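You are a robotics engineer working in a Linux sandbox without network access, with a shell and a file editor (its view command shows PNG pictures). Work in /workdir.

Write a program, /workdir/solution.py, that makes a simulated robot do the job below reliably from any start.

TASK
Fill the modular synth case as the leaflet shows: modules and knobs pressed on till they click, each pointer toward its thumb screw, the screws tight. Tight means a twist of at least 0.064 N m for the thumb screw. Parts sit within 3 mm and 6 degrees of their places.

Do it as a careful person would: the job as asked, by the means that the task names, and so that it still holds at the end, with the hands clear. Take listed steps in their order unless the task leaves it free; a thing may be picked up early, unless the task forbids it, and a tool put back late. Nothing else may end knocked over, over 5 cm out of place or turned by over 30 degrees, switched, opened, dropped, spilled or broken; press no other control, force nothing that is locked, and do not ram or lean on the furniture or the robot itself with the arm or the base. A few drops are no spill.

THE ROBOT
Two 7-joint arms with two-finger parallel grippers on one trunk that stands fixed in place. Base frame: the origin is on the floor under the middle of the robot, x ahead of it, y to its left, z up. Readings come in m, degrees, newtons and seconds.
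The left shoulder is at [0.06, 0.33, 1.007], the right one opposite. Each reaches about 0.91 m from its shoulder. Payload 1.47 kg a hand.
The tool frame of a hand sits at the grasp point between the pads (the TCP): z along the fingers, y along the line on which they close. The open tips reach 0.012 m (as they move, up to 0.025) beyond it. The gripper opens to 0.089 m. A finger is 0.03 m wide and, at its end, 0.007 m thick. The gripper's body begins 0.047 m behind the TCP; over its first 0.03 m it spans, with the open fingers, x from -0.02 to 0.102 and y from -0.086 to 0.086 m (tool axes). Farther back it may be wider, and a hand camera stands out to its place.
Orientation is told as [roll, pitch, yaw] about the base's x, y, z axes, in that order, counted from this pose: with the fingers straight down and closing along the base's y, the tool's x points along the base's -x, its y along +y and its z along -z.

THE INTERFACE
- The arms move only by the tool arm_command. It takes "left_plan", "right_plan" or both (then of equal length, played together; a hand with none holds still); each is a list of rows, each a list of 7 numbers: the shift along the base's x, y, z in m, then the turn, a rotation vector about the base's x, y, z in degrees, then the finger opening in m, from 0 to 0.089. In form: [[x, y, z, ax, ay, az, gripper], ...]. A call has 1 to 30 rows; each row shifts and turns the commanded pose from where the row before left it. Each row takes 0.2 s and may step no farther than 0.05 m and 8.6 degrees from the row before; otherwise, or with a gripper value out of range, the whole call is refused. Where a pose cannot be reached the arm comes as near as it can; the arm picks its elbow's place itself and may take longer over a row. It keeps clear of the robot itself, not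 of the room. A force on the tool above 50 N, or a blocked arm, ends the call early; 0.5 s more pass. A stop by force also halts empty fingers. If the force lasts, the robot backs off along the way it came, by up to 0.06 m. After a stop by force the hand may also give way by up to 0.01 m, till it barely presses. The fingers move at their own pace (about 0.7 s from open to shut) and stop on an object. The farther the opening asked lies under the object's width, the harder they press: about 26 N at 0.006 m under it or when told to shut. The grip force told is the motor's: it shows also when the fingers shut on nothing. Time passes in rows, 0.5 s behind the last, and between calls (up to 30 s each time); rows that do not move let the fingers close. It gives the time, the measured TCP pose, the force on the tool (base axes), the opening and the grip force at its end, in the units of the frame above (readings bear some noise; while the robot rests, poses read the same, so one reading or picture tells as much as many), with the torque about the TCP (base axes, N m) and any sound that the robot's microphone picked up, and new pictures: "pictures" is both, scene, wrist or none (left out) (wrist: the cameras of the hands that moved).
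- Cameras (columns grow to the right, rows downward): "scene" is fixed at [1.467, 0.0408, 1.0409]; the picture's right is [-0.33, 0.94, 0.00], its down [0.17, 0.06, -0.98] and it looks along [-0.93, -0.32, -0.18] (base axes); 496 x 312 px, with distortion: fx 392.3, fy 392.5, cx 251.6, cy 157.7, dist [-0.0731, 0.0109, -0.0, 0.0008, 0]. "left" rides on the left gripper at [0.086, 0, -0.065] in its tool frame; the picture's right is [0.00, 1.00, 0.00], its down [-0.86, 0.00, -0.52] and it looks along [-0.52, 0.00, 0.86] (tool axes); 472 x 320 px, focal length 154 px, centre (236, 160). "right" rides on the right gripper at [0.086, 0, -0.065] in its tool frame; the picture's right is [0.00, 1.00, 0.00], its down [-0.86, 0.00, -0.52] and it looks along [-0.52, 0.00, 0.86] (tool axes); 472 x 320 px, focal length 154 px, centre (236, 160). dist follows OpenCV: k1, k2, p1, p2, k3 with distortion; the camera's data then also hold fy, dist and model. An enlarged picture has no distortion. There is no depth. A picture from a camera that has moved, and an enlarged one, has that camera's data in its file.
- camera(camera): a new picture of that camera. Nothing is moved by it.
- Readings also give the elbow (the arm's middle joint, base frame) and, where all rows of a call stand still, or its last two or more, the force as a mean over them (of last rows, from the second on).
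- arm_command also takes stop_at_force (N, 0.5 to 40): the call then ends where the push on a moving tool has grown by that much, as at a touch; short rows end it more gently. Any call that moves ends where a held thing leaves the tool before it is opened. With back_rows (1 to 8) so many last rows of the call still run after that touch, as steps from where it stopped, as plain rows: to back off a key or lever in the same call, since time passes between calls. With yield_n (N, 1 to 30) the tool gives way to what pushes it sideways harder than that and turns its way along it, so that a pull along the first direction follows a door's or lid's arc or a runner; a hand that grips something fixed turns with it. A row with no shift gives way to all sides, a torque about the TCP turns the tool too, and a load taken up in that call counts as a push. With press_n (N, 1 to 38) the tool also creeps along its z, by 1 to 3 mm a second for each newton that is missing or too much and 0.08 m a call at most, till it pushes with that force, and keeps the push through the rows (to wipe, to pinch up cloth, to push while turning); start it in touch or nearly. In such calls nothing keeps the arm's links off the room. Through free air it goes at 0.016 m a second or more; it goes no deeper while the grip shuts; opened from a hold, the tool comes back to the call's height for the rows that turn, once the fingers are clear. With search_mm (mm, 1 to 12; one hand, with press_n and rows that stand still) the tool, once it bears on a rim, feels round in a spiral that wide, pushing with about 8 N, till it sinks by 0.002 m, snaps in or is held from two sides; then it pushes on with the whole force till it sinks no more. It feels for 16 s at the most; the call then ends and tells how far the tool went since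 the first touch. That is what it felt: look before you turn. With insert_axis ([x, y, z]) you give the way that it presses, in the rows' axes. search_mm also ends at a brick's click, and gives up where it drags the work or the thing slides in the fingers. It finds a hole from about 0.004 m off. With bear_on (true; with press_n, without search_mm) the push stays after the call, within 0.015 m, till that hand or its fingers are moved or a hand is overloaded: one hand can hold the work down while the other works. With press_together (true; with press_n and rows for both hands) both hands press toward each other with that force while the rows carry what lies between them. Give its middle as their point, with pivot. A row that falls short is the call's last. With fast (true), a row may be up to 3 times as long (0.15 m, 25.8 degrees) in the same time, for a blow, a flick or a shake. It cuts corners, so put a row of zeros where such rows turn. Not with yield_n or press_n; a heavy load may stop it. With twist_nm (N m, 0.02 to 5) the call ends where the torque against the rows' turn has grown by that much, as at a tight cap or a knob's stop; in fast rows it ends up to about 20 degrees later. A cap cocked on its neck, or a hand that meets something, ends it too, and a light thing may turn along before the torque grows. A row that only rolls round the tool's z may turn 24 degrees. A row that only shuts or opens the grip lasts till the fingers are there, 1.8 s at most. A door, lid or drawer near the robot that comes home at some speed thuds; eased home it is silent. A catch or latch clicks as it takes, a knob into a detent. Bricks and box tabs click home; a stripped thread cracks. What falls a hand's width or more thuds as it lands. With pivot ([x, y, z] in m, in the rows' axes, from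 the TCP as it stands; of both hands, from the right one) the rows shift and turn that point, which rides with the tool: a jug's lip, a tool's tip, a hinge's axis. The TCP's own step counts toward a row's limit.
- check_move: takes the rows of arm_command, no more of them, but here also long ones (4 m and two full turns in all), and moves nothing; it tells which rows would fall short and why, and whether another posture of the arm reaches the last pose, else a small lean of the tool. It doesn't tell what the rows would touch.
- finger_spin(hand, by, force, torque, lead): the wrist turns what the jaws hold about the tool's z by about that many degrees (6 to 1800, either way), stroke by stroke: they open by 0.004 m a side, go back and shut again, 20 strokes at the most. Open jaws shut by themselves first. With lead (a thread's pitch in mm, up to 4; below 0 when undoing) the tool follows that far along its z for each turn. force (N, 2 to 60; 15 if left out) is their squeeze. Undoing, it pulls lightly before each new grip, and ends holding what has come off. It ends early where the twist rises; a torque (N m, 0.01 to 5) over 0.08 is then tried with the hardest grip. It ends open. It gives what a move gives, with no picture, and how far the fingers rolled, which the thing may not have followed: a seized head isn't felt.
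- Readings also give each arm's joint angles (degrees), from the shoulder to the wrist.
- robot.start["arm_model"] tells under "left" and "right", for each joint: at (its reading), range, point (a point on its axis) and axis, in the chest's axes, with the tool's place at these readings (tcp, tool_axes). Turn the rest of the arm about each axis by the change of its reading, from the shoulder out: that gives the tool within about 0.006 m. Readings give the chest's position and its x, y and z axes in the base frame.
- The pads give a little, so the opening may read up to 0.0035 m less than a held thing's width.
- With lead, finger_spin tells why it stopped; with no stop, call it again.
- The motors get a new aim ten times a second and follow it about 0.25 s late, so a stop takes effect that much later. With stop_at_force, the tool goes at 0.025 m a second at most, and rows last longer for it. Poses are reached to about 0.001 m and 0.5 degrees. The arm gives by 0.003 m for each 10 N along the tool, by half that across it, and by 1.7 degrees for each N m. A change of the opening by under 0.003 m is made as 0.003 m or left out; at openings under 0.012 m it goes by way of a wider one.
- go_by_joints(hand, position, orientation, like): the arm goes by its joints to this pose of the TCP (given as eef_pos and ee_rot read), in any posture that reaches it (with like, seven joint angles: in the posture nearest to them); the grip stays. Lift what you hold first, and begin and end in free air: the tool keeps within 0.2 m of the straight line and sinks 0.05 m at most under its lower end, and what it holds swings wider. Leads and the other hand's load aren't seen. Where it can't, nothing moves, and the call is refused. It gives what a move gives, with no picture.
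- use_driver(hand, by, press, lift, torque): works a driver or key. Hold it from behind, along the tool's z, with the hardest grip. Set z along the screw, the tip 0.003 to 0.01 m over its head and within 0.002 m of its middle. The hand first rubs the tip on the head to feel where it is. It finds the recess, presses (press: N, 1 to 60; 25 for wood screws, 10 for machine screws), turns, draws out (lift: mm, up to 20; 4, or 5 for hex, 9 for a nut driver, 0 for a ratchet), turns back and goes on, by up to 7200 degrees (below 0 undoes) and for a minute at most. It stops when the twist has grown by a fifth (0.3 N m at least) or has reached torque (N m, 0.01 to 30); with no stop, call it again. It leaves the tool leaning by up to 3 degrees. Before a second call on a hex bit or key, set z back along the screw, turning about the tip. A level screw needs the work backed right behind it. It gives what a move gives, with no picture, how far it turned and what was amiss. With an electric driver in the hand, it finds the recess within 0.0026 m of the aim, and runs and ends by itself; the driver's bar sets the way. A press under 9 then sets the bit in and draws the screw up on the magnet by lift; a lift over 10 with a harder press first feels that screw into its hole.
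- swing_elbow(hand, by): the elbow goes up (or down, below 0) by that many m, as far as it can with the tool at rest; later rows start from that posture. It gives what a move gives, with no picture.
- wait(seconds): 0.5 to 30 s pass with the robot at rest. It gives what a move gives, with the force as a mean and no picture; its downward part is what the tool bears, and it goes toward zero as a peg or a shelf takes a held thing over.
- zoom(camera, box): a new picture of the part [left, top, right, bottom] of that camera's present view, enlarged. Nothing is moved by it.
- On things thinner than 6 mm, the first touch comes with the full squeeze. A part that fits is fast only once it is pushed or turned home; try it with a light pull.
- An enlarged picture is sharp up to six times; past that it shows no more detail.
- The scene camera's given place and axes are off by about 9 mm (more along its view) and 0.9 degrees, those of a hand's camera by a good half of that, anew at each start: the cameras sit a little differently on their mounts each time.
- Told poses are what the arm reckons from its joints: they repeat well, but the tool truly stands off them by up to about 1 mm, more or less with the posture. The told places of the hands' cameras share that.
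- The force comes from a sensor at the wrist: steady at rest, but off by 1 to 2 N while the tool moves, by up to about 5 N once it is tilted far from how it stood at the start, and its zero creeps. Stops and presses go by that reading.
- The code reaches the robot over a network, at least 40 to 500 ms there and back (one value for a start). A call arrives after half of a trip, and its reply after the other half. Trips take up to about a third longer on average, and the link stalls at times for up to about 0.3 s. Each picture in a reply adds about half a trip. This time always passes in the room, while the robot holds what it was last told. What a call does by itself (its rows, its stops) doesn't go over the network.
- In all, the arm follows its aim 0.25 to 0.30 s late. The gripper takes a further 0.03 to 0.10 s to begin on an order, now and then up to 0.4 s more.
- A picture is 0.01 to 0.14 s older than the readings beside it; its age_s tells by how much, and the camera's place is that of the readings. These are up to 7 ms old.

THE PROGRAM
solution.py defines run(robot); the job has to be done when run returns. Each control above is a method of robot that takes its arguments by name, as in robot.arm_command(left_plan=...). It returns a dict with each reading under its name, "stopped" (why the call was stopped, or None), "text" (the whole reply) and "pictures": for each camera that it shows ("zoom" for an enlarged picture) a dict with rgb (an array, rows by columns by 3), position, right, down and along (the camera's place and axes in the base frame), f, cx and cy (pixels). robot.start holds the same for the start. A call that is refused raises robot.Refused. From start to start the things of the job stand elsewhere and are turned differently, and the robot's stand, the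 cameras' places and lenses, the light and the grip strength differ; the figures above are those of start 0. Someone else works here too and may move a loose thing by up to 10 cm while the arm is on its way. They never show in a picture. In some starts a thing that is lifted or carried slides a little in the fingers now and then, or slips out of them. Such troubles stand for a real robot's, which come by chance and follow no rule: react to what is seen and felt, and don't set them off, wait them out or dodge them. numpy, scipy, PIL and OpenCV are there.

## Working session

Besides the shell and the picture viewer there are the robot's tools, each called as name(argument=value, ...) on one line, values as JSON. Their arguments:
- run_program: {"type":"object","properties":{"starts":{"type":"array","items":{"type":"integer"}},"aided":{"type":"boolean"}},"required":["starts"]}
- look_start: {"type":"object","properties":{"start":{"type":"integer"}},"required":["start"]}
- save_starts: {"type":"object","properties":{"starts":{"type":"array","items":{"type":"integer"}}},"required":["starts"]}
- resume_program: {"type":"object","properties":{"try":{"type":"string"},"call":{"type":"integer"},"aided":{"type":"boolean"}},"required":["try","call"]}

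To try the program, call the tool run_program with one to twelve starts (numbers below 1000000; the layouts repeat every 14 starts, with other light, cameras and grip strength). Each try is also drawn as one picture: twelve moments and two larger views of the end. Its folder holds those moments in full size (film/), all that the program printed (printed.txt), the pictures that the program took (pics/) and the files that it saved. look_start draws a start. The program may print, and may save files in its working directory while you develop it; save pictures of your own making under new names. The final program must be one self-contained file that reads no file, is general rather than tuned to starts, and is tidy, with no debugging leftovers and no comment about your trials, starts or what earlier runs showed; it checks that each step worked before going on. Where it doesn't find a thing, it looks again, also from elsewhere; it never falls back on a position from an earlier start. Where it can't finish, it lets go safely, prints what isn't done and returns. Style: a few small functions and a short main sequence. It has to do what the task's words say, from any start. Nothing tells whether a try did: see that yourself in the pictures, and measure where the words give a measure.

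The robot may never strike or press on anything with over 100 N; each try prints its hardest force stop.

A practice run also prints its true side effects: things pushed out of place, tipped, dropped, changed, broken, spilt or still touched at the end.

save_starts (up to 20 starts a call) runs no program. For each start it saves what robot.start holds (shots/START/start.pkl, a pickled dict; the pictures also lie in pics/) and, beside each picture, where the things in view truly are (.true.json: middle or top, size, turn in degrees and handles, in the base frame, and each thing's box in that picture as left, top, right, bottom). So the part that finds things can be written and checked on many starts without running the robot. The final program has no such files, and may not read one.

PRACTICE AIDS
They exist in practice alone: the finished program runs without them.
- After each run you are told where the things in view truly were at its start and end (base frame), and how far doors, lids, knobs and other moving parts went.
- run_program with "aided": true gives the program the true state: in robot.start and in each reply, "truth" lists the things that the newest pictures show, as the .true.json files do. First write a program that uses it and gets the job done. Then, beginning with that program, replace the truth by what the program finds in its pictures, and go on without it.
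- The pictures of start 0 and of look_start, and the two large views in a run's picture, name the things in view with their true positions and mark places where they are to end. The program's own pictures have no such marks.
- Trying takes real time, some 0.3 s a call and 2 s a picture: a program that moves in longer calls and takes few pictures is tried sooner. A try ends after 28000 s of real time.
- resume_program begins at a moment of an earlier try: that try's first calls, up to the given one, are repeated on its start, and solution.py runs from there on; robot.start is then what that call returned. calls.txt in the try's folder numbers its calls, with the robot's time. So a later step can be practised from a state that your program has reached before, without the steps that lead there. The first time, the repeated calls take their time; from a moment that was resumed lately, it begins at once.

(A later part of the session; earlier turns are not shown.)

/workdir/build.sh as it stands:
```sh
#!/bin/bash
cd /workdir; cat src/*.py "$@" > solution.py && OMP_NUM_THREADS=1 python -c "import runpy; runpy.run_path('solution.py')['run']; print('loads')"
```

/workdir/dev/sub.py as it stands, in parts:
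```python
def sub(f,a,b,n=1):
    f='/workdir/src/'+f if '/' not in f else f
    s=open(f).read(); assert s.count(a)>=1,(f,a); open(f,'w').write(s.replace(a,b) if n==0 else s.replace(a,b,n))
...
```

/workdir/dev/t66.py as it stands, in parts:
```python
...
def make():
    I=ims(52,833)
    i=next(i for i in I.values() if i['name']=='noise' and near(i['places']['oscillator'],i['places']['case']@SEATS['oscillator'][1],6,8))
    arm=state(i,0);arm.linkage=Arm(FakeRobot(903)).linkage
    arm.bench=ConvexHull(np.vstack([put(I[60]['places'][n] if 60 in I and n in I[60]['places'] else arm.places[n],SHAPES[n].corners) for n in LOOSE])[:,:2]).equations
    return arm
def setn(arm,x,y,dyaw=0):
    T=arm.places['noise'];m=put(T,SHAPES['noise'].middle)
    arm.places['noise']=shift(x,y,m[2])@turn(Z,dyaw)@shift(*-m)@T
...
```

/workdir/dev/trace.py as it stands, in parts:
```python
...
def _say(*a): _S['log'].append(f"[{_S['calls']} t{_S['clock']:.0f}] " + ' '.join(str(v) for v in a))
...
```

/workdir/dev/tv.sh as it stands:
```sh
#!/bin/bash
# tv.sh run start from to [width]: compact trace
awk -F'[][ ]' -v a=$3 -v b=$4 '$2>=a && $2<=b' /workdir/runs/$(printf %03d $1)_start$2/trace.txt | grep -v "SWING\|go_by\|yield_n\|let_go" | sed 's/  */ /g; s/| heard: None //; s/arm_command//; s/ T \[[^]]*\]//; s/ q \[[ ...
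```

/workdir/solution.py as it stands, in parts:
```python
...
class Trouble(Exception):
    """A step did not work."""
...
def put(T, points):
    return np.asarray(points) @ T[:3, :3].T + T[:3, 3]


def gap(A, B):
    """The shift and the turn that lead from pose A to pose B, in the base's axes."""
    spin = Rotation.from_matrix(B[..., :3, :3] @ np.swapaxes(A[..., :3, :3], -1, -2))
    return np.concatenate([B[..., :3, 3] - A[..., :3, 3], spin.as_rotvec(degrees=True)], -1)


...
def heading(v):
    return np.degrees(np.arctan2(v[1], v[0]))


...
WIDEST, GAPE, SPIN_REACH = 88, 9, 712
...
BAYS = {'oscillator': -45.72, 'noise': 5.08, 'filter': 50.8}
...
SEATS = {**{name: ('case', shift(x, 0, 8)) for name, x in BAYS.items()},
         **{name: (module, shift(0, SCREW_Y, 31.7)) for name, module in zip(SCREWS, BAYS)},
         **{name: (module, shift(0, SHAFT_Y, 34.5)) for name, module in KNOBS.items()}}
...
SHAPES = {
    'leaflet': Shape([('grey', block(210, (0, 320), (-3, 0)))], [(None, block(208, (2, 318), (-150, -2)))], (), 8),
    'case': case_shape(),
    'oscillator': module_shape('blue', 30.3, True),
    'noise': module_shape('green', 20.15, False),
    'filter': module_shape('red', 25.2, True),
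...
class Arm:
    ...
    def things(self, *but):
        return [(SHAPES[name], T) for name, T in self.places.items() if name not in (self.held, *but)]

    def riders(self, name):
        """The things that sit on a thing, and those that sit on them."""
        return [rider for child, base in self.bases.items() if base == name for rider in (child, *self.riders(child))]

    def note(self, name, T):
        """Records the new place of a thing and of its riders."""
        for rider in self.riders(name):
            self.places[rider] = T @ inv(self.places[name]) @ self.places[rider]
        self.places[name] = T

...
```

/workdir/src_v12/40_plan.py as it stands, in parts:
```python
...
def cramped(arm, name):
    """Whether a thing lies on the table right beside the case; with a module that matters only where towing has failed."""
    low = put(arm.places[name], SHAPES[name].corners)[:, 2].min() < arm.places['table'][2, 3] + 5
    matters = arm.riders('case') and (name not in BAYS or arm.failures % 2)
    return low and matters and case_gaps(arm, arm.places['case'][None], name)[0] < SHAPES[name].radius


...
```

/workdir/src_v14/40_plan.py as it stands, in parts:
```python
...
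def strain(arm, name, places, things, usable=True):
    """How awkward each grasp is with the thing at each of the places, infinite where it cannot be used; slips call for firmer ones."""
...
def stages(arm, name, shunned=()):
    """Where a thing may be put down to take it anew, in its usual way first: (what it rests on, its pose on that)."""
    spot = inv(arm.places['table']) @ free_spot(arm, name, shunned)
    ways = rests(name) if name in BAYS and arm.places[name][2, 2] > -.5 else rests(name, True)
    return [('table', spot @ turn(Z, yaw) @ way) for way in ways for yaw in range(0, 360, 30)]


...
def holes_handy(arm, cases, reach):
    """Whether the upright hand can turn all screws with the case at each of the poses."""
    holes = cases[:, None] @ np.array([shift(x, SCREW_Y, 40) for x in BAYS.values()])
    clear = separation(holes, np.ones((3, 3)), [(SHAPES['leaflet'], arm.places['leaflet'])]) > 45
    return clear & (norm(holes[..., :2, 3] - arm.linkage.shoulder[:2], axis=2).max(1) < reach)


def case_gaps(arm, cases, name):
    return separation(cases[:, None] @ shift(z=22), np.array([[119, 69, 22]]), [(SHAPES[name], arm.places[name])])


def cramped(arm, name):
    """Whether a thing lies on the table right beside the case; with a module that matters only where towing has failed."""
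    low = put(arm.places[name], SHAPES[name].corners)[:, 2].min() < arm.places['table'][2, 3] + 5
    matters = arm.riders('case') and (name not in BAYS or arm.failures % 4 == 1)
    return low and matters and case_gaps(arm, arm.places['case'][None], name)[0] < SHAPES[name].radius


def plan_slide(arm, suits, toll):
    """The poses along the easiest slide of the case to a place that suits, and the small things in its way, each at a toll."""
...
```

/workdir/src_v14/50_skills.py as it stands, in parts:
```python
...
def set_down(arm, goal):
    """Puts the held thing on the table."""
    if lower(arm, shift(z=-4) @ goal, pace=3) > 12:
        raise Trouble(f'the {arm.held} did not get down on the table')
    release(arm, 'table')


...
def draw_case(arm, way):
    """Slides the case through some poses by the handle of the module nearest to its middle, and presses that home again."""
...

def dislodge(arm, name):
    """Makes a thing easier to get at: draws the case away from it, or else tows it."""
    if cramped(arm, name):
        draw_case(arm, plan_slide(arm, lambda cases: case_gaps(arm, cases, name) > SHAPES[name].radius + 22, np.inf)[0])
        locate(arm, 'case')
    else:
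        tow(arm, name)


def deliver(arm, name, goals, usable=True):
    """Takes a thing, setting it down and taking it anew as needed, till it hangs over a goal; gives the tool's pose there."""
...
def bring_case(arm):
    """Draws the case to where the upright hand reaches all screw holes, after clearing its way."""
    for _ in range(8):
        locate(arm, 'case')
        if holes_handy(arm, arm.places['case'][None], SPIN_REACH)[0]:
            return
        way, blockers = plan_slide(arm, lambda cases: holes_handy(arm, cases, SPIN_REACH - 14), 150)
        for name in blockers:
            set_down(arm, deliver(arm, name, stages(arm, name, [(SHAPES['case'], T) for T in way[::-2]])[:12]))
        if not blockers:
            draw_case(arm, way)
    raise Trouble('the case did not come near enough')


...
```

View /workdir/pics/a.png

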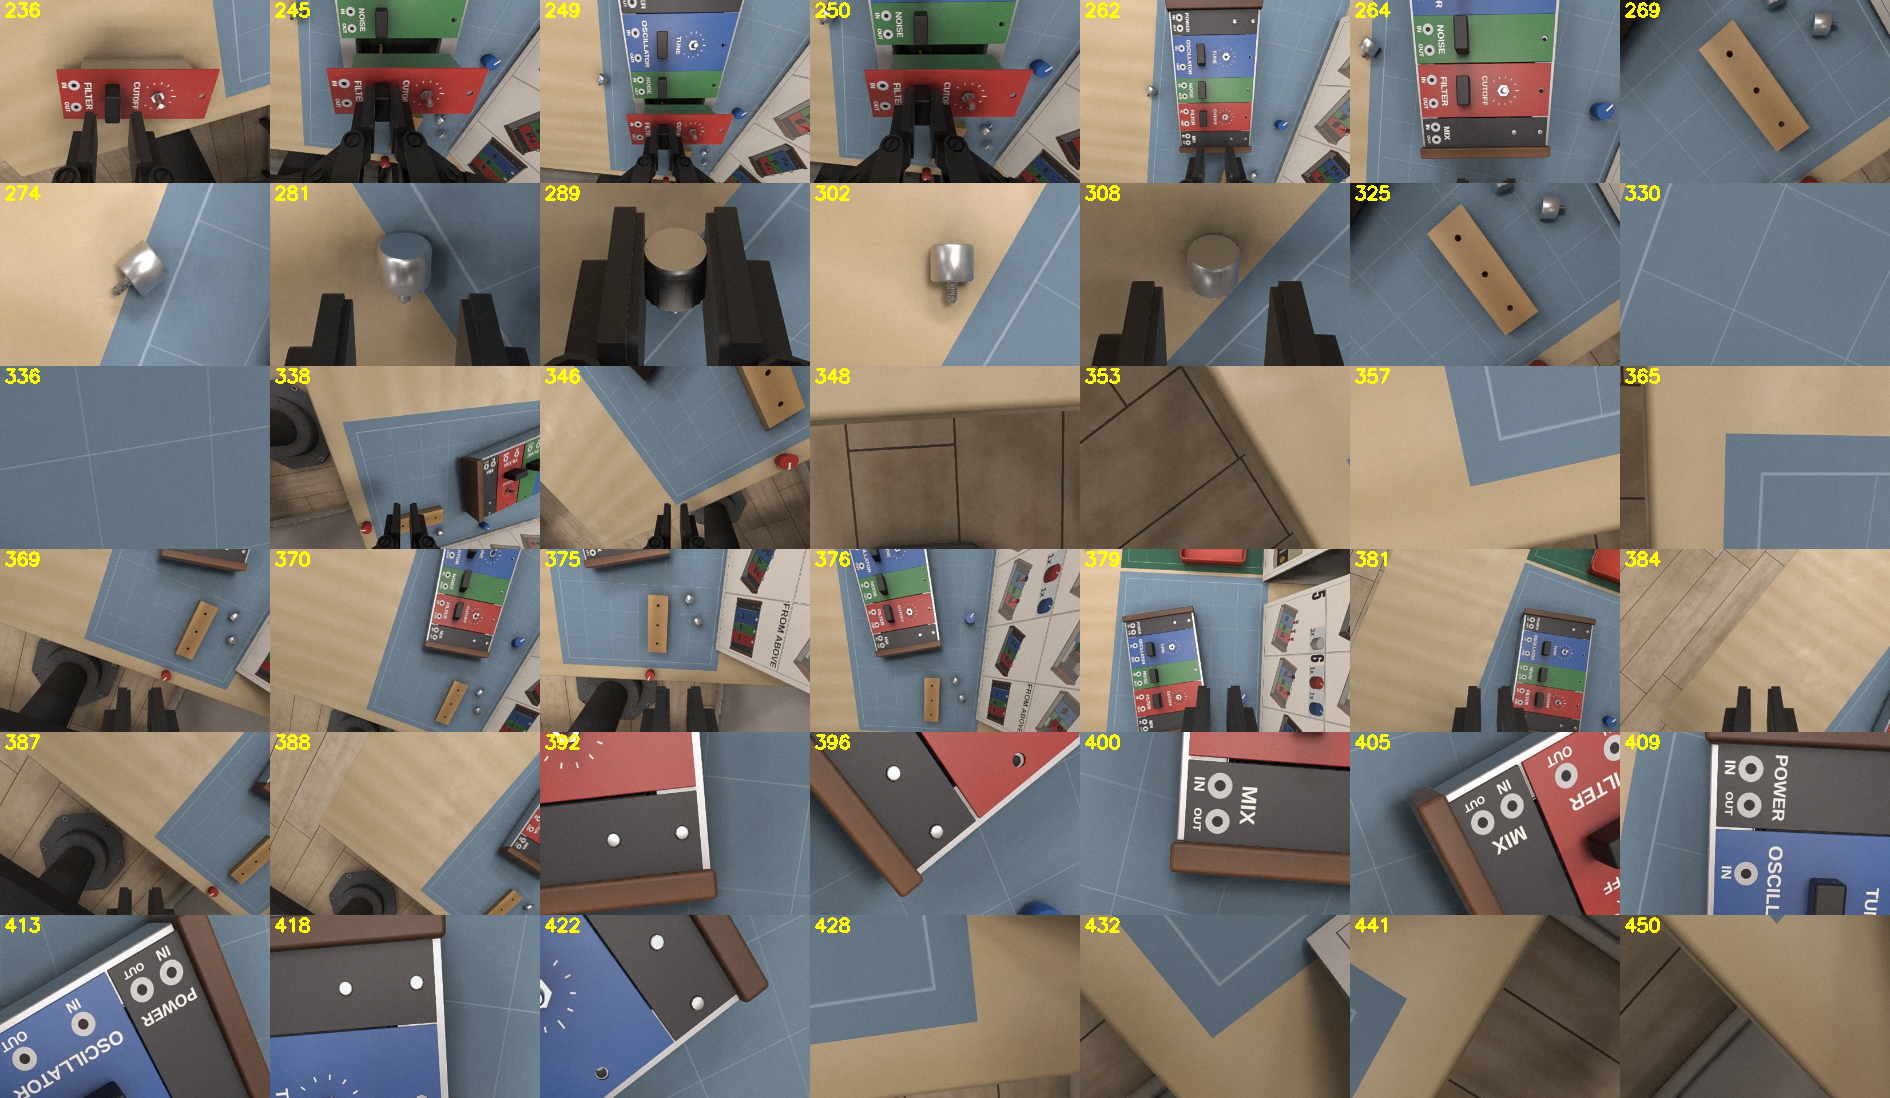

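```bash
cd /workdir && export OMP_NUM_THREADS=1 && cp solution.py dev/solution_054.py && python - <<'E'
import sys
sys.path.insert(0,'dev')
from sub import *
sub('50_skills.py','''def dislodge(arm, name):''','''def slide_case(arm, suits, toll):
    """Draws the case to a place that suits, or else clears its way there."""
    way, blockers = plan_slide(arm, suits, toll)
    for name in blockers:
        set_down(arm, deliver(arm, name, stages(arm, name, [(SHAPES['case'], T) for T in way[::-2]])[:12]))
    if not blockers:
        draw_case(arm, way)


def dislodge(arm, name):''')
sub('50_skills.py','''        draw_case(arm, plan_slide(arm, lambda cases: case_gaps(arm, cases, name) > SHAPES[name].radius + 22, np.inf)[0])
''','''        clearance, toll = (45, 150) if name in BAYS else (35, np.inf)
        slide_case(arm, lambda cases: case_gaps(arm, cases, name) > clearance, toll)
''')
sub('50_skills.py','''        way, blockers = plan_slide(arm, lambda cases: holes_handy(arm, cases, SPIN_REACH - 14), 150)
        for name in blockers:
            set_down(arm, deliver(arm, name, stages(arm, name, [(SHAPES['case'], T) for T in way[::-2]])[:12]))
        if not blockers:
            draw_case(arm, way)
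''','''        slide_case(arm, lambda cases: holes_handy(arm, cases, SPIN_REACH - 14), 150)
''')
sub('40_plan.py',"arm.failures % 4 == 1)","arm.failures % 2)")
sub('40_plan.py',"name)[0] < SHAPES[name].radius\n","name)[0] < min(SHAPES[name].radius, 35)\n")
E
cat > dev/resume_osc.py <<'E'

_take_stock = take_stock
def take_stock(arm, views, names):
    if 'oscillator' in names:
        _take_stock(arm, views, ['case'])
        C = arm.places['case']
        arm.places['oscillator'] = C @ SEATS['oscillator'][1]; arm.bases['oscillator'] = 'case'; arm.fast.add('oscillator')
        names = [n for n in names if n not in ('case', 'oscillator')]
    else: arm.bases.clear()
    _take_stock(arm, views, names)
_get_ready = get_ready
def get_ready(arm):
    _get_ready(arm)
    for n, T in arm.places.items(): _say('PLACE', n, put(T, SHAPES[n].middle), round(heading(T[:3, 0])))
_mount = mount
def mount(arm, name):
    if name == 'noise' and arm.failures == 0: raise Trouble('skipped the first time')
    _mount(arm, name)
    if name == 'noise': raise SystemError('enough')
E
./build.sh dev/trace.py dev/resume_osc.py && cat > dev/t68.py <<'E'
from t66 import *
arm=make();C=arm.places['case']
for x,y in ((885,-280),(870,-296),(885,-200),(875,-240)):
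    arm.note('case',C);setn(arm,x,y);arm.failures=1
    way,bl=plan_slide(arm,lambda c:case_gaps(arm,c,'noise')>45,150)
    cr=cramped(arm,'noise')
    name='oscillator';seat=inv(way[0])@arm.places[name]
    cost=strain(arm,name,way[:1]@seat,arm.things(name))+strain(arm,name,way[-1:]@seat,arm.things('case',*arm.riders('case')))
    arm.note('case',way[-1])
    print((x,y),bool(cr),len(way),gap(way[0],way[-1]),bl,'draw grasps',np.isfinite(cost).sum(),'grasps after',np.isfinite(strain(arm,'noise',[arm.places['noise']],arm.things('noise'))).sum())
E
cd dev && python t68.py
```

```text
loads
(885, -280) True 4 [-20.8  12.    0.    0.    0.   -7.2] [] draw grasps 49 grasps after 16
(870, -296) True 5 [-20.6  24.5   0.    0.    0.  -16. ] [] draw grasps 47 grasps after 13
(885, -200) True 5 [-30.1  10.9   0.    0.    0.    0. ] ['red knob'] draw grasps 49 grasps after 7
(875, -240) True 6 [-34.6  20.    0.    0.    0.  -20. ] [] draw grasps 49 grasps after 12
```

resume_program(try="054_start903", call=229)

```text
start 903: the program ran to its end; ended at 514 s after 0 calls; force stops 0; side effects: none; picture: runs/056_start903/film.png
truly, at the start (base frame, m): modular synth case middle [0.77, -0.239, 0.752], turned -92.0 degrees; oscillator module middle [0.568, -0.139, 0.756], turned 3.0 degrees; noise module middle [0.906, -0.2, 0.75], turned -7.0 degrees; filter module middle [0.471, -0.165, 0.756], turned 165.0 degrees; thumb screw middle [0.478, -0.323, 0.738], turned 15.0 degrees; thumb screw middle [0.631, -0.186, 0.738], turned 101.0 degrees; thumb screw middle [0.69, -0.072, 0.738], turned 136.0 degrees; blue knob middle [0.521, -0.347, 0.738], turned 7.0 degrees; red knob middle [0.665, -0.142, 0.738], turned -16.0 degrees; modular synth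 leaflet middle [0.69, -0.484, 0.863], turned 180.0 degrees; screw block middle [0.525, -0.272, 0.738], turned 180.0 degrees
truly, at the end (base frame, m): modular synth case middle [0.77, -0.239, 0.752], turned -92.0 degrees; oscillator module middle [0.771, -0.194, 0.764], turned -92.0 degrees; noise module middle [0.873, -0.317, 0.75], turned -7.0 degrees; filter module middle [0.471, -0.165, 0.756], turned 165.0 degrees; thumb screw middle [0.478, -0.323, 0.738], turned 15.0 degrees; thumb screw middle [0.631, -0.186, 0.738], turned 101.0 degrees; thumb screw middle [0.69, -0.072, 0.738], turned 136.0 degrees; blue knob middle [0.521, -0.347, 0.738], turned 7.0 degrees; red knob middle [0.665, -0.142, 0.738], turned -16.0 degrees; scrap tray middle [1.025, -0.275, 0.742], turned 180.0 degrees; modular synth leaflet middle [0.69, -0.484, 0.863], turned 180.0 degrees; thumb nut middle [1.118, -0.149, 0.842], turned 180.0 degrees; preamp leaflet middle [1.16, -0.48, 0.863], turned 180.0 degrees; valve middle [1.17, -0.149, 0.791], turned 180.0 degrees; valve preamp middle [1.2, -0.167, 0.787], turned 180.0 degrees; valve guard middle [1.2, -0.149, 0.83], turned 180.0 degrees
EXC KeyError('right')
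None
troubles: None clock 0 calls 0
MB 83
```

```bash
cd /workdir && export OMP_NUM_THREADS=1 && grep -l "arm_model\|camera(camera" dev/*.py | head; cat >> dev/resume_osc.py <<'E'
_run2 = run
class _Resumed:
    def __init__(s, r):
        s._r = r
        s.start = {**r.start, **r.wait(seconds=.5)}
        s.start['pictures'] = r.camera(camera='right')['pictures']
    def __getattr__(s, k): return getattr(s._r, k)
def run(robot):
    print([k for k in robot.start if 'left' not in k])
    _run2(_Resumed(robot))
E
./build.sh dev/trace.py dev/resume_osc.py
```

```text
dev/kin.py
dev/mkresume.py
dev/resume.py
dev/sol_a.py
dev/sol_v5_trace.py
dev/solution_054.py
dev/x_arm.py
loads
```

resume_program(try="054_start903", call=229)

```text
start 903: the program ran to its end; ended at 874 s after 179 calls; force stops 0; side effects: none; picture: runs/057_start903/film.png
truly, at the start (base frame, m): modular synth case middle [0.77, -0.239, 0.752], turned -92.0 degrees; oscillator module middle [0.568, -0.139, 0.756], turned 3.0 degrees; noise module middle [0.906, -0.2, 0.75], turned -7.0 degrees; filter module middle [0.471, -0.165, 0.756], turned 165.0 degrees; thumb screw middle [0.478, -0.323, 0.738], turned 15.0 degrees; thumb screw middle [0.631, -0.186, 0.738], turned 101.0 degrees; thumb screw middle [0.69, -0.072, 0.738], turned 136.0 degrees; blue knob middle [0.521, -0.347, 0.738], turned 7.0 degrees; red knob middle [0.665, -0.142, 0.738], turned -16.0 degrees; modular synth leaflet middle [0.69, -0.484, 0.863], turned 180.0 degrees; screw block middle [0.525, -0.272, 0.738], turned 180.0 degrees
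truly, at the end (base frame, m): modular synth case middle [0.756, -0.23, 0.752], turned -95.0 degrees; oscillator module middle [0.76, -0.185, 0.764], turned -96.0 degrees; noise module middle [0.755, -0.235, 0.764], turned -95.0 degrees; filter module middle [0.471, -0.165, 0.756], turned 165.0 degrees; thumb screw middle [0.478, -0.323, 0.738], turned 15.0 degrees; thumb screw middle [0.631, -0.186, 0.738], turned 101.0 degrees; thumb screw middle [0.69, -0.072, 0.738], turned 136.0 degrees; red knob middle [0.665, -0.142, 0.738], turned -16.0 degrees; screw block middle [0.525, -0.272, 0.738], turned 180.0 degrees; modular synth leaflet middle [0.69, -0.484, 0.863], turned 180.0 degrees; scrap tray middle [1.025, -0.275, 0.742], turned 180.0 degrees; thumb nut middle [1.118, -0.149, 0.842], turned 180.0 degrees
['stopped', 'text', 'clock', 'right_eef_pos', 'right_ee_rot', 'right_contact_force', 'right_mean force', 'right_torque', 'right_gripper_width', 'right_grip_force', 'right_joint angles', 'right_elbow', "right joints allow a turn about the tool's z of", 'chest position', 'chest axes', 'pictures', 'arm_model']
EXC SystemError('enough')
{'oscillator': [-0.6, -0.1, 0.0], 'noise': [-0.1, 0.0, 0.0]}
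troubles: None clock 872.9 calls 177
MB 213
```

```bash
cd /workdir && python - <<'E'
import glob
z=[int(l.split()[0]) for l in open('runs/054_start903/calls.txt') if 'zoom' in l]
p=sorted(int(f.split('/')[-1].split('_')[0]) for f in glob.glob('runs/054_start903/pics/*_zoom.png'))
print([(a,b) for a,b in zip(p,z) if 200<a<340])
E
dev/tv.sh 57 903 90 180 170 | grep -E "plan|draw|tow|TROUBLE|heard: [^N]|snap" | head -20
```

```text
[(203, 171), (211, 179), (216, 183), (229, 195), (246, 210), (260, 223), (276, 238), (291, 252), (309, 269), (312, 272), (319, 279), (322, 282), (336, 295)]
[109] plan noise w12 c0.27 t15@-7 > t70@90 table [ 553.6 -145.5 786.8] False 3.7s
[147] plan noise w26 c0.72 t0@12 > t0@-60 case [ 732.4 -233.2 796.6] True 0.2s
[168] *  {'press_n': 25, 'search_mm': 3, 'insert_axis': [0, 0, -1]} | stop:  2 : it sank and bears again, or is held from two sides | heard: snap F [1.6, -0.6, 0.1] p [0.
```

```bash
cd /workdir && dev/tv.sh 57 903 85 180 190 | cut -c1-190
```

```text
[86] fit 78 case 0.98 [ 762.7 -231.5 751. ] d [10.9 -7.9 -0.4 0. -0. 8.2]
[86] locate noise
[89] fit 79 noise 0.84 [ 873.2 -316.8 749. ] d [ 0.5 0.3 0.3 0. -0. 0. ]
[89] plan noise none
[89] draw_case
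[93] fit 80 oscillator 0.84 [ 766.7 -186.2 762.9] d [ 0. -0.3 0.2 -0. 0. -0.6]
[96] *  {} | stop: F [8.3, -2.2, -0.3] p [0.7377, -0.1826, 0.7961] w 0.0269
[98] *  {'stop_at_force': 25} | stop:  6 : touch F [-2.0, -4.0, 2.7] p [0.7384, -0.1826, 0.7951] w 0.0269
[101] locate case
[106] fit 81 case 0.97 [ 755.8 -230.2 751.4] d [ 8.9 -1.5 0.4 0. -0. 5.3]
[106] locate noise
[109] fit 82 noise 0.85 [ 872.8 -317.4 748.7] d [-0.4 -0.6 -0.3 -0. 0. -0. ]
[109] plan noise w12 c0.27 t15@-7 > t70@90 table [ 553.6 -145.5 786.8] False 3.7s
[120] fit 83 noise 0.78 [ 873.8 -317.2 748.7] d [ 1. 0.3 0.1 0. -0. 0.1]
[132] fit 84 noise held 0.83 [ 573.9 -136.5 810.9] d [ 0.1 -0. 0.2 -0.7 -0.1 -0.1]
[134] set_down
[135] *  {'stop_at_force': 3} | stop:  19 : touch F [1.8, 3.0, -1.5] p [0.5543, -0.1462, 0.7872] w 0.0122
[138] locate noise
[147] fit 85 noise 0.97 [ 574. -136.7 754.8] d [-0.3 -0.1 -0.4 0.2 0.1 0.2]
[147] plan noise w26 c0.72 t0@12 > t0@-60 case [ 732.4 -233.2 796.6] True 0.2s
[152] fit 86 noise 0.85 [ 573.4 -137. 754.8] d [-0.6 -0.3 0. -0. 0. -0.2]
[160] fit 87 noise held 0.93 [ 755.1 -235.1 839.1] d [-0.6 0.2 -1.2 0.1 -0.2 -0. ]
[164] fit 88 case 0.89 [ 755.6 -230. 751.2] d [-0.2 0.2 -0.3 0. 0. 0.1]
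[165] fit 89 noise held 0.92 [ 755.4 -234.6 810.9] d [0.3 0. 0.2 0.1 0.1 0. ]
[167] *  {'stop_at_force': 3} | stop:  7 : touch F [0.6, -1.0, -1.5] p [0.7318, -0.2326, 0.8223] w 0.0259
[168] *  {'press_n': 25, 'search_mm': 3, 'insert_axis': [0, 0, -1]} | stop:  2 : it sank and bears again, or is held from two sides | heard: snap F [1.6, -0.6, 0.1] p [0.7309, -0.2328, 0.796
[171] sits_well noise
[171] locate case
[175] fit 90 case 0.96 [ 755.8 -229.9 751.3] d [ 0.2 0.1 0.1 -0. -0. -0. ]
[175] locate noise
[177] fit 91 noise 0.96 [ 755.3 -234.9 763.1] d [-0.1 0. -0.1 0. 0. 0. ]
[177] Traceback (most recent call last):
```

resume_program(try="054_start903", call=195)

```text
start 903: the program ran to its end; ended at 763 s after 154 calls; force stops 0; side effects: none; picture: runs/058_start903/film.png
truly, at the start (base frame, m): modular synth case middle [0.77, -0.239, 0.752], turned -92.0 degrees; oscillator module middle [0.568, -0.139, 0.756], turned 3.0 degrees; noise module middle [0.906, -0.2, 0.75], turned -7.0 degrees; filter module middle [0.471, -0.165, 0.756], turned 165.0 degrees; thumb screw middle [0.478, -0.323, 0.738], turned 15.0 degrees; thumb screw middle [0.631, -0.186, 0.738], turned 101.0 degrees; thumb screw middle [0.69, -0.072, 0.738], turned 136.0 degrees; blue knob middle [0.521, -0.347, 0.738], turned 7.0 degrees; red knob middle [0.665, -0.142, 0.738], turned -16.0 degrees; modular synth leaflet middle [0.69, -0.484, 0.863], turned 180.0 degrees; screw block middle [0.525, -0.272, 0.738], turned 180.0 degrees
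truly, at the end (base frame, m): modular synth case middle [0.747, -0.231, 0.752], turned -89.0 degrees; oscillator module middle [0.746, -0.186, 0.764], turned -90.0 degrees; noise module middle [0.747, -0.236, 0.765], turned -89.0 degrees; filter module middle [0.471, -0.165, 0.756], turned 165.0 degrees; thumb screw middle [0.478, -0.323, 0.738], turned 15.0 degrees; thumb screw middle [0.631, -0.186, 0.738], turned 101.0 degrees; thumb screw middle [0.69, -0.072, 0.738], turned 136.0 degrees; blue knob middle [0.521, -0.347, 0.738], turned 7.0 degrees; red knob middle [0.589, -0.106, 0.738], turned -2.0 degrees; screw block middle [0.525, -0.272, 0.738], turned 180.0 degrees; modular synth leaflet middle [0.69, -0.484, 0.863], turned 180.0 degrees; scrap tray middle [1.025, -0.275, 0.742], turned 180.0 degrees
['stopped', 'text', 'clock', 'right_eef_pos', 'right_ee_rot', 'right_contact_force', 'right_torque', 'right_gripper_width', 'right_grip_force', 'right_joint angles', 'right_elbow', 'chest position', 'chest axes', '2.17 times; it has an f, cx and cy of its own', 'pictures', 'arm_model']
EXC SystemError('enough')
{'oscillator': [-0.1, 0.3, 0.0], 'noise': [-0.5, 0.1, -0.0]}
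troubles: None clock 762.0 calls 152
MB 214
```

```bash
cd /workdir && cp -r src src_v15 && ./build.sh && diff dev/solution_054.py solution.py
```

```text
loads
867,868c867,868
<     matters = arm.riders('case') and (name not in BAYS or arm.failures % 4 == 1)
<     return low and matters and case_gaps(arm, arm.places['case'][None], name)[0] < SHAPES[name].radius
---
>     matters = arm.riders('case') and (name not in BAYS or arm.failures % 2)
>     return low and matters and case_gaps(arm, arm.places['case'][None], name)[0] < min(SHAPES[name].radius, 35)
1254a1255,1263
> def slide_case(arm, suits, toll):
>     """Draws the case to a place that suits, or else clears its way there."""
>     way, blockers = plan_slide(arm, suits, toll)
>     for name in blockers:
>         set_down(arm, deliver(arm, name, stages(arm, name, [(SHAPES['case'], T) for T in way[::-2]])[:12]))
>     if not blockers:
>         draw_case(arm, way)
> 
> 
1258c1267,1268
<         draw_case(arm, plan_slide(arm, lambda cases: case_gaps(arm, cases, name) > SHAPES[name].radius + 22, np.inf)[0])
---
>         clearance, toll = (45, 150) if name in BAYS else (35, np.inf)
>         slide_case(arm, lambda cases: case_gaps(arm, cases, name) > clearance, toll)
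1387,1391c1397
<         way, blockers = plan_slide(arm, lambda cases: holes_handy(arm, cases, SPIN_REACH - 14), 150)
<         for name in blockers:
<             set_down(arm, deliver(arm, name, stages(arm, name, [(SHAPES['case'], T) for T in way[::-2]])[:12]))
<         if not blockers:
<             draw_case(arm, way)
---
>         slide_case(arm, lambda cases: holes_handy(arm, cases, SPIN_REACH - 14), 150)
```

run_program(starts=[913,914,915,916,917,918,919,920,921,922,923,924])

```text
start 913: the program ran to its end; ended at 2364 s after 890 calls; force stops 0; side effects: none; picture: runs/059_start913/film.png
truly, at the start (base frame, m): modular synth case middle [0.741, -0.107, 0.752], turned 2.0 degrees; oscillator module middle [0.569, -0.068, 0.756], turned -177.0 degrees; noise module middle [0.71, -0.235, 0.75], turned 87.0 degrees; filter module middle [0.489, -0.065, 0.756], turned -176.0 degrees; thumb screw middle [0.832, -0.312, 0.738], turned -153.0 degrees; thumb screw middle [0.56, -0.341, 0.738], turned -165.0 degrees; thumb screw middle [0.471, -0.328, 0.738], turned -176.0 degrees; blue knob middle [0.441, -0.37, 0.738], turned 97.0 degrees; red knob middle [0.722, -0.298, 0.738], turned 63.0 degrees; screw block middle [0.525, -0.272, 0.738], turned 180.0 degrees; modular synth leaflet middle [0.69, -0.484, 0.863], turned 180.0 degrees
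truly, at the end (base frame, m): modular synth case middle [0.661, -0.125, 0.752], turned 1.0 degrees; oscillator module middle [0.616, -0.125, 0.764], turned 1.0 degrees; noise module middle [0.666, -0.125, 0.764], turned 1.0 degrees; filter module middle [0.712, -0.124, 0.764], turned 2.0 degrees; thumb screw middle [0.711, -0.068, 0.773], turned 91.0 degrees; thumb screw middle [0.615, -0.069, 0.773], turned -156.0 degrees; thumb screw middle [0.665, -0.069, 0.773], turned 125.0 degrees; blue knob middle [0.615, -0.107, 0.781], turned 1.0 degrees; red knob middle [0.711, -0.106, 0.781], turned 2.0 degrees; screw block middle [0.524, -0.275, 0.738], turned 178.0 degrees; modular synth leaflet middle [0.69, -0.484, 0.863], turned 180.0 degrees

start 914: the program ran to its end; ended at 1984 s after 770 calls; force stops 0; side effects: none; picture: runs/059_start914/film.png
truly, at the start (base frame, m): modular synth case middle [0.701, -0.111, 0.752], turned -88.0 degrees; oscillator module middle [0.571, -0.017, 0.756], turned -7.0 degrees; noise module middle [0.87, -0.128, 0.75], turned -143.0 degrees; filter module middle [0.455, -0.067, 0.756], turned -179.0 degrees; thumb screw middle [0.416, -0.309, 0.738], turned 3.0 degrees; thumb screw middle [0.444, -0.227, 0.738], turned 63.0 degrees; thumb screw middle [0.594, -0.159, 0.738], turned -13.0 degrees; blue knob middle [0.555, -0.234, 0.738], turned -62.0 degrees; red knob middle [0.601, -0.246, 0.738], turned -94.0 degrees; modular synth leaflet middle [0.69, -0.384, 0.863], turned 180.0 degrees; screw block middle [0.525, -0.172, 0.738], turned 180.0 degrees
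truly, at the end (base frame, m): modular synth case middle [0.656, -0.098, 0.752], turned -73.0 degrees; oscillator module middle [0.642, -0.054, 0.764], turned -73.0 degrees; noise module middle [0.657, -0.103, 0.764], turned -73.0 degrees; filter module middle [0.671, -0.146, 0.764], turned -73.0 degrees; thumb screw middle [0.711, -0.086, 0.773], turned 57.0 degrees; thumb screw middle [0.724, -0.13, 0.773], turned 78.0 degrees; thumb screw middle [0.696, -0.038, 0.773], turned 52.0 degrees; blue knob middle [0.66, -0.049, 0.781], turned -72.0 degrees; red knob middle [0.688, -0.141, 0.781], turned -73.0 degrees; screw block middle [0.525, -0.173, 0.738], turned -180.0 degrees; modular synth leaflet middle [0.69, -0.384, 0.863], turned 180.0 degrees

start 915: the program ran to its end; ended at 1644 s after 674 calls; force stops 0; side effects: none; picture: runs/059_start915/film.png
truly, at the start (base frame, m): modular synth case middle [0.702, -0.209, 0.752], turned -97.0 degrees; oscillator module middle [0.558, -0.258, 0.756], turned 178.0 degrees; noise module middle [0.906, -0.16, 0.75], turned 165.0 degrees; filter module middle [0.457, -0.199, 0.756], turned -157.0 degrees; thumb screw middle [0.438, -0.4, 0.738], turned 27.0 degrees; thumb screw middle [0.47, -0.303, 0.738], turned -146.0 degrees; thumb screw middle [0.729, -0.389, 0.738], turned 85.0 degrees; blue knob middle [0.49, -0.42, 0.738], turned 94.0 degrees; red knob middle [0.573, -0.455, 0.738], turned 151.0 degrees; screw block middle [0.525, -0.372, 0.738], turned 180.0 degrees; modular synth leaflet middle [0.69, -0.584, 0.863], turned 180.0 degrees
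truly, at the end (base frame, m): modular synth case middle [0.684, -0.21, 0.752], turned -98.0 degrees; oscillator module middle [0.691, -0.164, 0.764], turned -97.0 degrees; noise module middle [0.684, -0.214, 0.764], turned -97.0 degrees; filter module middle [0.678, -0.26, 0.764], turned -97.0 degrees; thumb screw middle [0.733, -0.268, 0.773], turned 92.0 degrees; thumb screw middle [0.739, -0.222, 0.773], turned 119.0 degrees; thumb screw middle [0.746, -0.172, 0.773], turned 119.0 degrees; blue knob middle [0.708, -0.167, 0.781], turned -96.0 degrees; red knob middle [0.696, -0.262, 0.781], turned -98.0 degrees; screw block middle [0.525, -0.373, 0.738], turned -180.0 degrees

start 916: the program ran to its end; ended at 7132 s after 3596 calls; force stops 0; side effects: module screw1 on the floor; picture: runs/059_start916/film.png
truly, at the start (base frame, m): modular synth case middle [0.748, -0.2, 0.752], turned -168.0 degrees; oscillator module middle [0.553, -0.169, 0.756], turned 177.0 degrees; noise module middle [0.929, -0.27, 0.756], turned 180.0 degrees; filter module middle [0.491, 0.006, 0.756], turned 157.0 degrees; thumb screw middle [0.532, -0.349, 0.738], turned -129.0 degrees; thumb screw middle [0.578, -0.329, 0.738], turned 161.0 degrees; thumb screw middle [0.718, -0.078, 0.738], turned -29.0 degrees; blue knob middle [0.703, -0.348, 0.738], turned -123.0 degrees; red knob middle [0.419, -0.259, 0.738], turned 69.0 degrees; modular synth leaflet middle [0.69, -0.484, 0.863], turned 180.0 degrees; screw block middle [0.525, -0.272, 0.738], turned 180.0 degrees
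truly, at the end (base frame, m): modular synth case middle [0.711, -0.182, 0.752], turned 179.0 degrees; oscillator module middle [0.756, -0.183, 0.764], turned 179.0 degrees; noise module middle [0.705, -0.182, 0.764], turned 179.0 degrees; filter module middle [0.66, -0.181, 0.764], turned 179.0 degrees; thumb screw middle [0.248, -0.353, 0.008], turned 7.0 degrees; thumb screw middle [0.756, -0.239, 0.773], turned 19.0 degrees; thumb screw middle [0.659, -0.237, 0.773], turned 98.0 degrees; blue knob middle [0.703, -0.348, 0.738], turned -123.0 degrees; red knob middle [0.419, -0.259, 0.738], turned 69.0 degrees; screw block middle [0.525, -0.272, 0.738], turned -180.0 degrees; modular synth leaflet middle [0.689, -0.49, 0.863], turned -178.0 degrees
Stopped, as there is no free way. Not done: screw 2, blue knob, red knob

start 917: the program ran to its end; ended at 1642 s after 738 calls; force stops 0; side effects: none; picture: runs/059_start917/film.png
truly, at the start (base frame, m): modular synth case middle [0.77, -0.239, 0.752], turned -92.0 degrees; oscillator module middle [0.568, -0.139, 0.756], turned 3.0 degrees; noise module middle [0.906, -0.2, 0.75], turned -7.0 degrees; filter module middle [0.471, -0.165, 0.756], turned 165.0 degrees; thumb screw middle [0.478, -0.323, 0.738], turned 15.0 degrees; thumb screw middle [0.632, -0.186, 0.738], turned 101.0 degrees; thumb screw middle [0.69, -0.072, 0.738], turned 136.0 degrees; blue knob middle [0.521, -0.347, 0.738], turned 7.0 degrees; red knob middle [0.665, -0.142, 0.738], turned -16.0 degrees; screw block middle [0.525, -0.272, 0.738], turned 180.0 degrees; modular synth leaflet middle [0.69, -0.484, 0.863], turned 180.0 degrees
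truly, at the end (base frame, m): modular synth case middle [0.69, -0.227, 0.752], turned -92.0 degrees; oscillator module middle [0.692, -0.182, 0.764], turned -92.0 degrees; noise module middle [0.69, -0.232, 0.764], turned -92.0 degrees; filter module middle [0.689, -0.278, 0.764], turned -92.0 degrees; thumb screw middle [0.748, -0.184, 0.773], turned 95.0 degrees; thumb screw middle [0.744, -0.28, 0.773], turned 86.0 degrees; thumb screw middle [0.746, -0.234, 0.773], turned 96.0 degrees; blue knob middle [0.71, -0.182, 0.781], turned -93.0 degrees; red knob middle [0.707, -0.278, 0.781], turned -92.0 degrees; screw block middle [0.525, -0.272, 0.738], turned -180.0 degrees; modular synth leaflet middle [0.69, -0.484, 0.863], turned 180.0 degrees

start 918: the program ran to its end; ended at 1504 s after 675 calls; force stops 0; side effects: none; picture: runs/059_start918/film.png
truly, at the start (base frame, m): modular synth case middle [0.726, -0.079, 0.752], turned 77.0 degrees; oscillator module middle [0.583, -0.073, 0.756], turned 177.0 degrees; noise module middle [0.87, -0.295, 0.75], turned 112.0 degrees; filter module middle [0.458, -0.156, 0.756], turned 170.0 degrees; thumb screw middle [0.556, 0.037, 0.738], turned 178.0 degrees; thumb screw middle [0.632, -0.282, 0.738], turned -8.0 degrees; thumb screw middle [0.761, -0.348, 0.738], turned -48.0 degrees; blue knob middle [0.726, -0.268, 0.738], turned 171.0 degrees; red knob middle [0.626, -0.339, 0.738], turned 124.0 degrees; screw block middle [0.525, -0.272, 0.738], turned 180.0 degrees; modular synth leaflet middle [0.7, -0.484, 0.863], turned 180.0 degrees
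truly, at the end (base frame, m): modular synth case middle [0.726, -0.079, 0.752], turned 77.0 degrees; oscillator module middle [0.716, -0.124, 0.764], turned 77.0 degrees; noise module middle [0.727, -0.074, 0.764], turned 77.0 degrees; filter module middle [0.737, -0.03, 0.764], turned 77.0 degrees; thumb screw middle [0.661, -0.111, 0.773], turned 124.0 degrees; thumb screw middle [0.673, -0.062, 0.773], turned 125.0 degrees; thumb screw middle [0.683, -0.017, 0.773], turned 57.0 degrees; blue knob middle [0.698, -0.119, 0.781], turned 78.0 degrees; red knob middle [0.72, -0.026, 0.781], turned 77.0 degrees; screw block middle [0.525, -0.272, 0.738], turned 180.0 degrees; modular synth leaflet middle [0.7, -0.484, 0.863], turned 180.0 degrees

start 919: the program ran to its end; ended at 1689 s after 758 calls; force stops 0; side effects: none; picture: runs/059_start919/film.png
truly, at the start (base frame, m): modular synth case middle [0.738, -0.287, 0.752], turned 180.0 degrees; oscillator module middle [0.566, -0.255, 0.756], turned -180.0 degrees; noise module middle [0.919, -0.25, 0.75], turned 6.0 degrees; filter module middle [0.493, -0.234, 0.756], turned -179.0 degrees; thumb screw middle [0.731, -0.411, 0.738], turned 6.0 degrees; thumb screw middle [0.664, -0.411, 0.738], turned -109.0 degrees; thumb screw middle [0.536, -0.44, 0.738], turned -113.0 degrees; blue knob middle [0.614, -0.442, 0.738], turned 61.0 degrees; red knob middle [0.698, -0.061, 0.738], turned -40.0 degrees; screw block middle [0.525, -0.372, 0.738], turned 180.0 degrees; modular synth leaflet middle [0.688, -0.578, 0.863], turned 178.0 degrees
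truly, at the end (base frame, m): modular synth case middle [0.72, -0.265, 0.752], turned 180.0 degrees; oscillator module middle [0.765, -0.266, 0.764], turned 180.0 degrees; noise module middle [0.714, -0.265, 0.764], turned 179.0 degrees; filter module middle [0.669, -0.265, 0.764], turned 179.0 degrees; thumb screw middle [0.765, -0.322, 0.773], turned 90.0 degrees; thumb screw middle [0.714, -0.321, 0.773], turned 81.0 degrees; thumb screw middle [0.669, -0.321, 0.773], turned -3.0 degrees; blue knob middle [0.765, -0.284, 0.781], turned -179.0 degrees; red knob middle [0.669, -0.283, 0.781], turned -179.0 degrees; screw block middle [0.525, -0.372, 0.738], turned 180.0 degrees

start 920: the program ran to its end; ended at 1509 s after 625 calls; force stops 0; side effects: none; picture: runs/059_start920/film.png
truly, at the start (base frame, m): modular synth case middle [0.748, -0.183, 0.752], turned -74.0 degrees; oscillator module middle [0.575, -0.165, 0.756], turned -164.0 degrees; noise module middle [0.911, -0.333, 0.756], turned -170.0 degrees; filter module middle [0.48, -0.261, 0.756], turned 175.0 degrees; thumb screw middle [0.784, -0.343, 0.738], turned -92.0 degrees; thumb screw middle [0.486, -0.443, 0.738], turned 58.0 degrees; thumb screw middle [0.416, -0.295, 0.738], turned 70.0 degrees; blue knob middle [0.436, -0.161, 0.738], turned -79.0 degrees; red knob middle [0.682, -0.382, 0.738], turned 86.0 degrees; screw block middle [0.525, -0.372, 0.738], turned 180.0 degrees; modular synth leaflet middle [0.69, -0.584, 0.863], turned 180.0 degrees
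truly, at the end (base frame, m): modular synth case middle [0.685, -0.174, 0.752], turned -75.0 degrees; oscillator module middle [0.673, -0.13, 0.764], turned -75.0 degrees; noise module middle [0.686, -0.179, 0.764], turned -74.0 degrees; filter module middle [0.698, -0.223, 0.764], turned -75.0 degrees; thumb screw middle [0.74, -0.165, 0.773], turned 153.0 degrees; thumb screw middle [0.727, -0.116, 0.773], turned 115.0 degrees; thumb screw middle [0.752, -0.209, 0.773], turned 98.0 degrees; blue knob middle [0.69, -0.126, 0.781], turned -75.0 degrees; red knob middle [0.716, -0.219, 0.781], turned -78.0 degrees; screw block middle [0.525, -0.373, 0.738], turned -179.0 degrees

start 921: the program ran to its end; ended at 1420 s after 590 calls; force stops 0; side effects: none; picture: runs/059_start921/film.png
truly, at the start (base frame, m): modular synth case middle [0.687, -0.316, 0.752], turned 88.0 degrees; oscillator module middle [0.671, -0.089, 0.756], turned -177.0 degrees; noise module middle [0.882, -0.22, 0.75], turned 51.0 degrees; filter module middle [0.545, -0.163, 0.756], turned -179.0 degrees; thumb screw middle [0.432, -0.412, 0.738], turned 162.0 degrees; thumb screw middle [0.498, -0.425, 0.738], turned 116.0 degrees; thumb screw middle [0.552, -0.31, 0.738], turned -13.0 degrees; blue knob middle [0.545, -0.431, 0.738], turned -17.0 degrees; red knob middle [0.546, -0.272, 0.738], turned 171.0 degrees; screw block middle [0.525, -0.372, 0.738], turned 180.0 degrees; modular synth leaflet middle [0.705, -0.57, 0.863], turned 178.0 degrees
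truly, at the end (base frame, m): modular synth case middle [0.686, -0.316, 0.752], turned 88.0 degrees; oscillator module middle [0.685, -0.362, 0.764], turned 88.0 degrees; noise module middle [0.686, -0.311, 0.765], turned 88.0 degrees; filter module middle [0.687, -0.266, 0.764], turned 88.0 degrees; thumb screw middle [0.629, -0.361, 0.773], turned 99.0 degrees; thumb screw middle [0.63, -0.31, 0.773], turned 82.0 degrees; thumb screw middle [0.631, -0.264, 0.773], turned 121.0 degrees; blue knob middle [0.667, -0.361, 0.781], turned 89.0 degrees; red knob middle [0.669, -0.265, 0.781], turned 87.0 degrees; screw block middle [0.525, -0.372, 0.738], turned -179.0 degrees

start 922: the program ran to its end; ended at 1624 s after 709 calls; force stops 0; side effects: none; picture: runs/059_start922/film.png
truly, at the start (base frame, m): modular synth case middle [0.806, 0.0, 0.752], turned -16.0 degrees; oscillator module middle [0.61, 0.059, 0.756], turned -5.0 degrees; noise module middle [0.758, -0.179, 0.75], turned -84.0 degrees; filter module middle [0.492, 0.069, 0.756], turned -27.0 degrees; thumb screw middle [0.619, -0.159, 0.738], turned -10.0 degrees; thumb screw middle [0.567, -0.109, 0.738], turned 11.0 degrees; thumb screw middle [0.633, -0.227, 0.738], turned -41.0 degrees; blue knob middle [0.431, -0.086, 0.738], turned 108.0 degrees; red knob middle [0.623, -0.094, 0.738], turned -123.0 degrees; modular synth leaflet middle [0.69, -0.384, 0.863], turned 180.0 degrees; screw block middle [0.525, -0.172, 0.738], turned 180.0 degrees
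truly, at the end (base frame, m): modular synth case middle [0.564, 0.04, 0.752], turned -18.0 degrees; oscillator module middle [0.521, 0.054, 0.764], turned -18.0 degrees; noise module middle [0.569, 0.038, 0.764], turned -18.0 degrees; filter module middle [0.612, 0.024, 0.764], turned -18.0 degrees; thumb screw middle [0.539, 0.107, 0.773], turned 113.0 degrees; thumb screw middle [0.587, 0.091, 0.773], turned 121.0 degrees; thumb screw middle [0.63, 0.077, 0.773], turned 122.0 degrees; blue knob middle [0.526, 0.071, 0.781], turned -20.0 degrees; red knob middle [0.618, 0.041, 0.781], turned -20.0 degrees; screw block middle [0.525, -0.172, 0.738], turned 180.0 degrees; modular synth leaflet middle [0.69, -0.384, 0.863], turned 180.0 degrees

start 923: the program ran to its end; ended at 1624 s after 747 calls; force stops 1, the hardest at 50 N; side effects: none; picture: runs/059_start923/film.png
truly, at the start (base frame, m): modular synth case middle [0.754, -0.237, 0.752], turned 5.0 degrees; oscillator module middle [0.585, -0.052, 0.756], turned -159.0 degrees; noise module middle [0.928, -0.292, 0.756], turned 168.0 degrees; filter module middle [0.463, -0.048, 0.756], turned 172.0 degrees; thumb screw middle [0.589, -0.324, 0.738], turned -157.0 degrees; thumb screw middle [0.483, -0.346, 0.738], turned -39.0 degrees; thumb screw middle [0.702, -0.031, 0.738], turned 175.0 degrees; blue knob middle [0.733, -0.345, 0.738], turned -174.0 degrees; red knob middle [0.425, -0.405, 0.738], turned 32.0 degrees; screw block middle [0.525, -0.272, 0.738], turned 180.0 degrees; modular synth leaflet middle [0.692, -0.475, 0.863], turned -180.0 degrees
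truly, at the end (base frame, m): modular synth case middle [0.712, -0.215, 0.752], turned 21.0 degrees; oscillator module middle [0.67, -0.232, 0.764], turned 21.0 degrees; noise module middle [0.717, -0.213, 0.764], turned 22.0 degrees; filter module middle [0.76, -0.197, 0.764], turned 21.0 degrees; thumb screw middle [0.74, -0.145, 0.773], turned 120.0 degrees; thumb screw middle [0.697, -0.161, 0.773], turned 90.0 degrees; thumb screw middle [0.65, -0.179, 0.773], turned 133.0 degrees; blue knob middle [0.663, -0.215, 0.781], turned 22.0 degrees; red knob middle [0.753, -0.18, 0.781], turned 22.0 degrees; screw block middle [0.524, -0.273, 0.738], turned 180.0 degrees; modular synth leaflet middle [0.692, -0.475, 0.863], turned -180.0 degrees

start 924: the program ran to its end; ended at 1519 s after 712 calls; force stops 0; side effects: none; picture: runs/059_start924/film.png
truly, at the start (base frame, m): modular synth case middle [0.758, -0.198, 0.752], turned -63.0 degrees; oscillator module middle [0.587, -0.245, 0.756], turned -178.0 degrees; noise module middle [0.921, -0.282, 0.756], turned 174.0 degrees; filter module middle [0.479, -0.23, 0.756], turned -155.0 degrees; thumb screw middle [0.628, -0.421, 0.738], turned -29.0 degrees; thumb screw middle [0.679, -0.392, 0.738], turned 66.0 degrees; thumb screw middle [0.578, -0.42, 0.738], turned 106.0 degrees; blue knob middle [0.499, -0.454, 0.738], turned 6.0 degrees; red knob middle [0.422, -0.411, 0.738], turned -91.0 degrees; screw block middle [0.525, -0.372, 0.738], turned 180.0 degrees; modular synth leaflet middle [0.693, -0.582, 0.863], turned -180.0 degrees
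truly, at the end (base frame, m): modular synth case middle [0.68, -0.189, 0.752], turned -64.0 degrees; oscillator module middle [0.66, -0.148, 0.764], turned -64.0 degrees; noise module middle [0.683, -0.193, 0.764], turned -64.0 degrees; filter module middle [0.703, -0.234, 0.764], turned -64.0 degrees; thumb screw middle [0.711, -0.123, 0.773], turned 133.0 degrees; thumb screw middle [0.753, -0.21, 0.773], turned 104.0 degrees; thumb screw middle [0.733, -0.169, 0.773], turned 116.0 degrees; blue knob middle [0.677, -0.14, 0.781], turned -65.0 degrees; red knob middle [0.719, -0.226, 0.781], turned -64.0 degrees; screw block middle [0.523, -0.372, 0.738], turned 179.0 degrees
```

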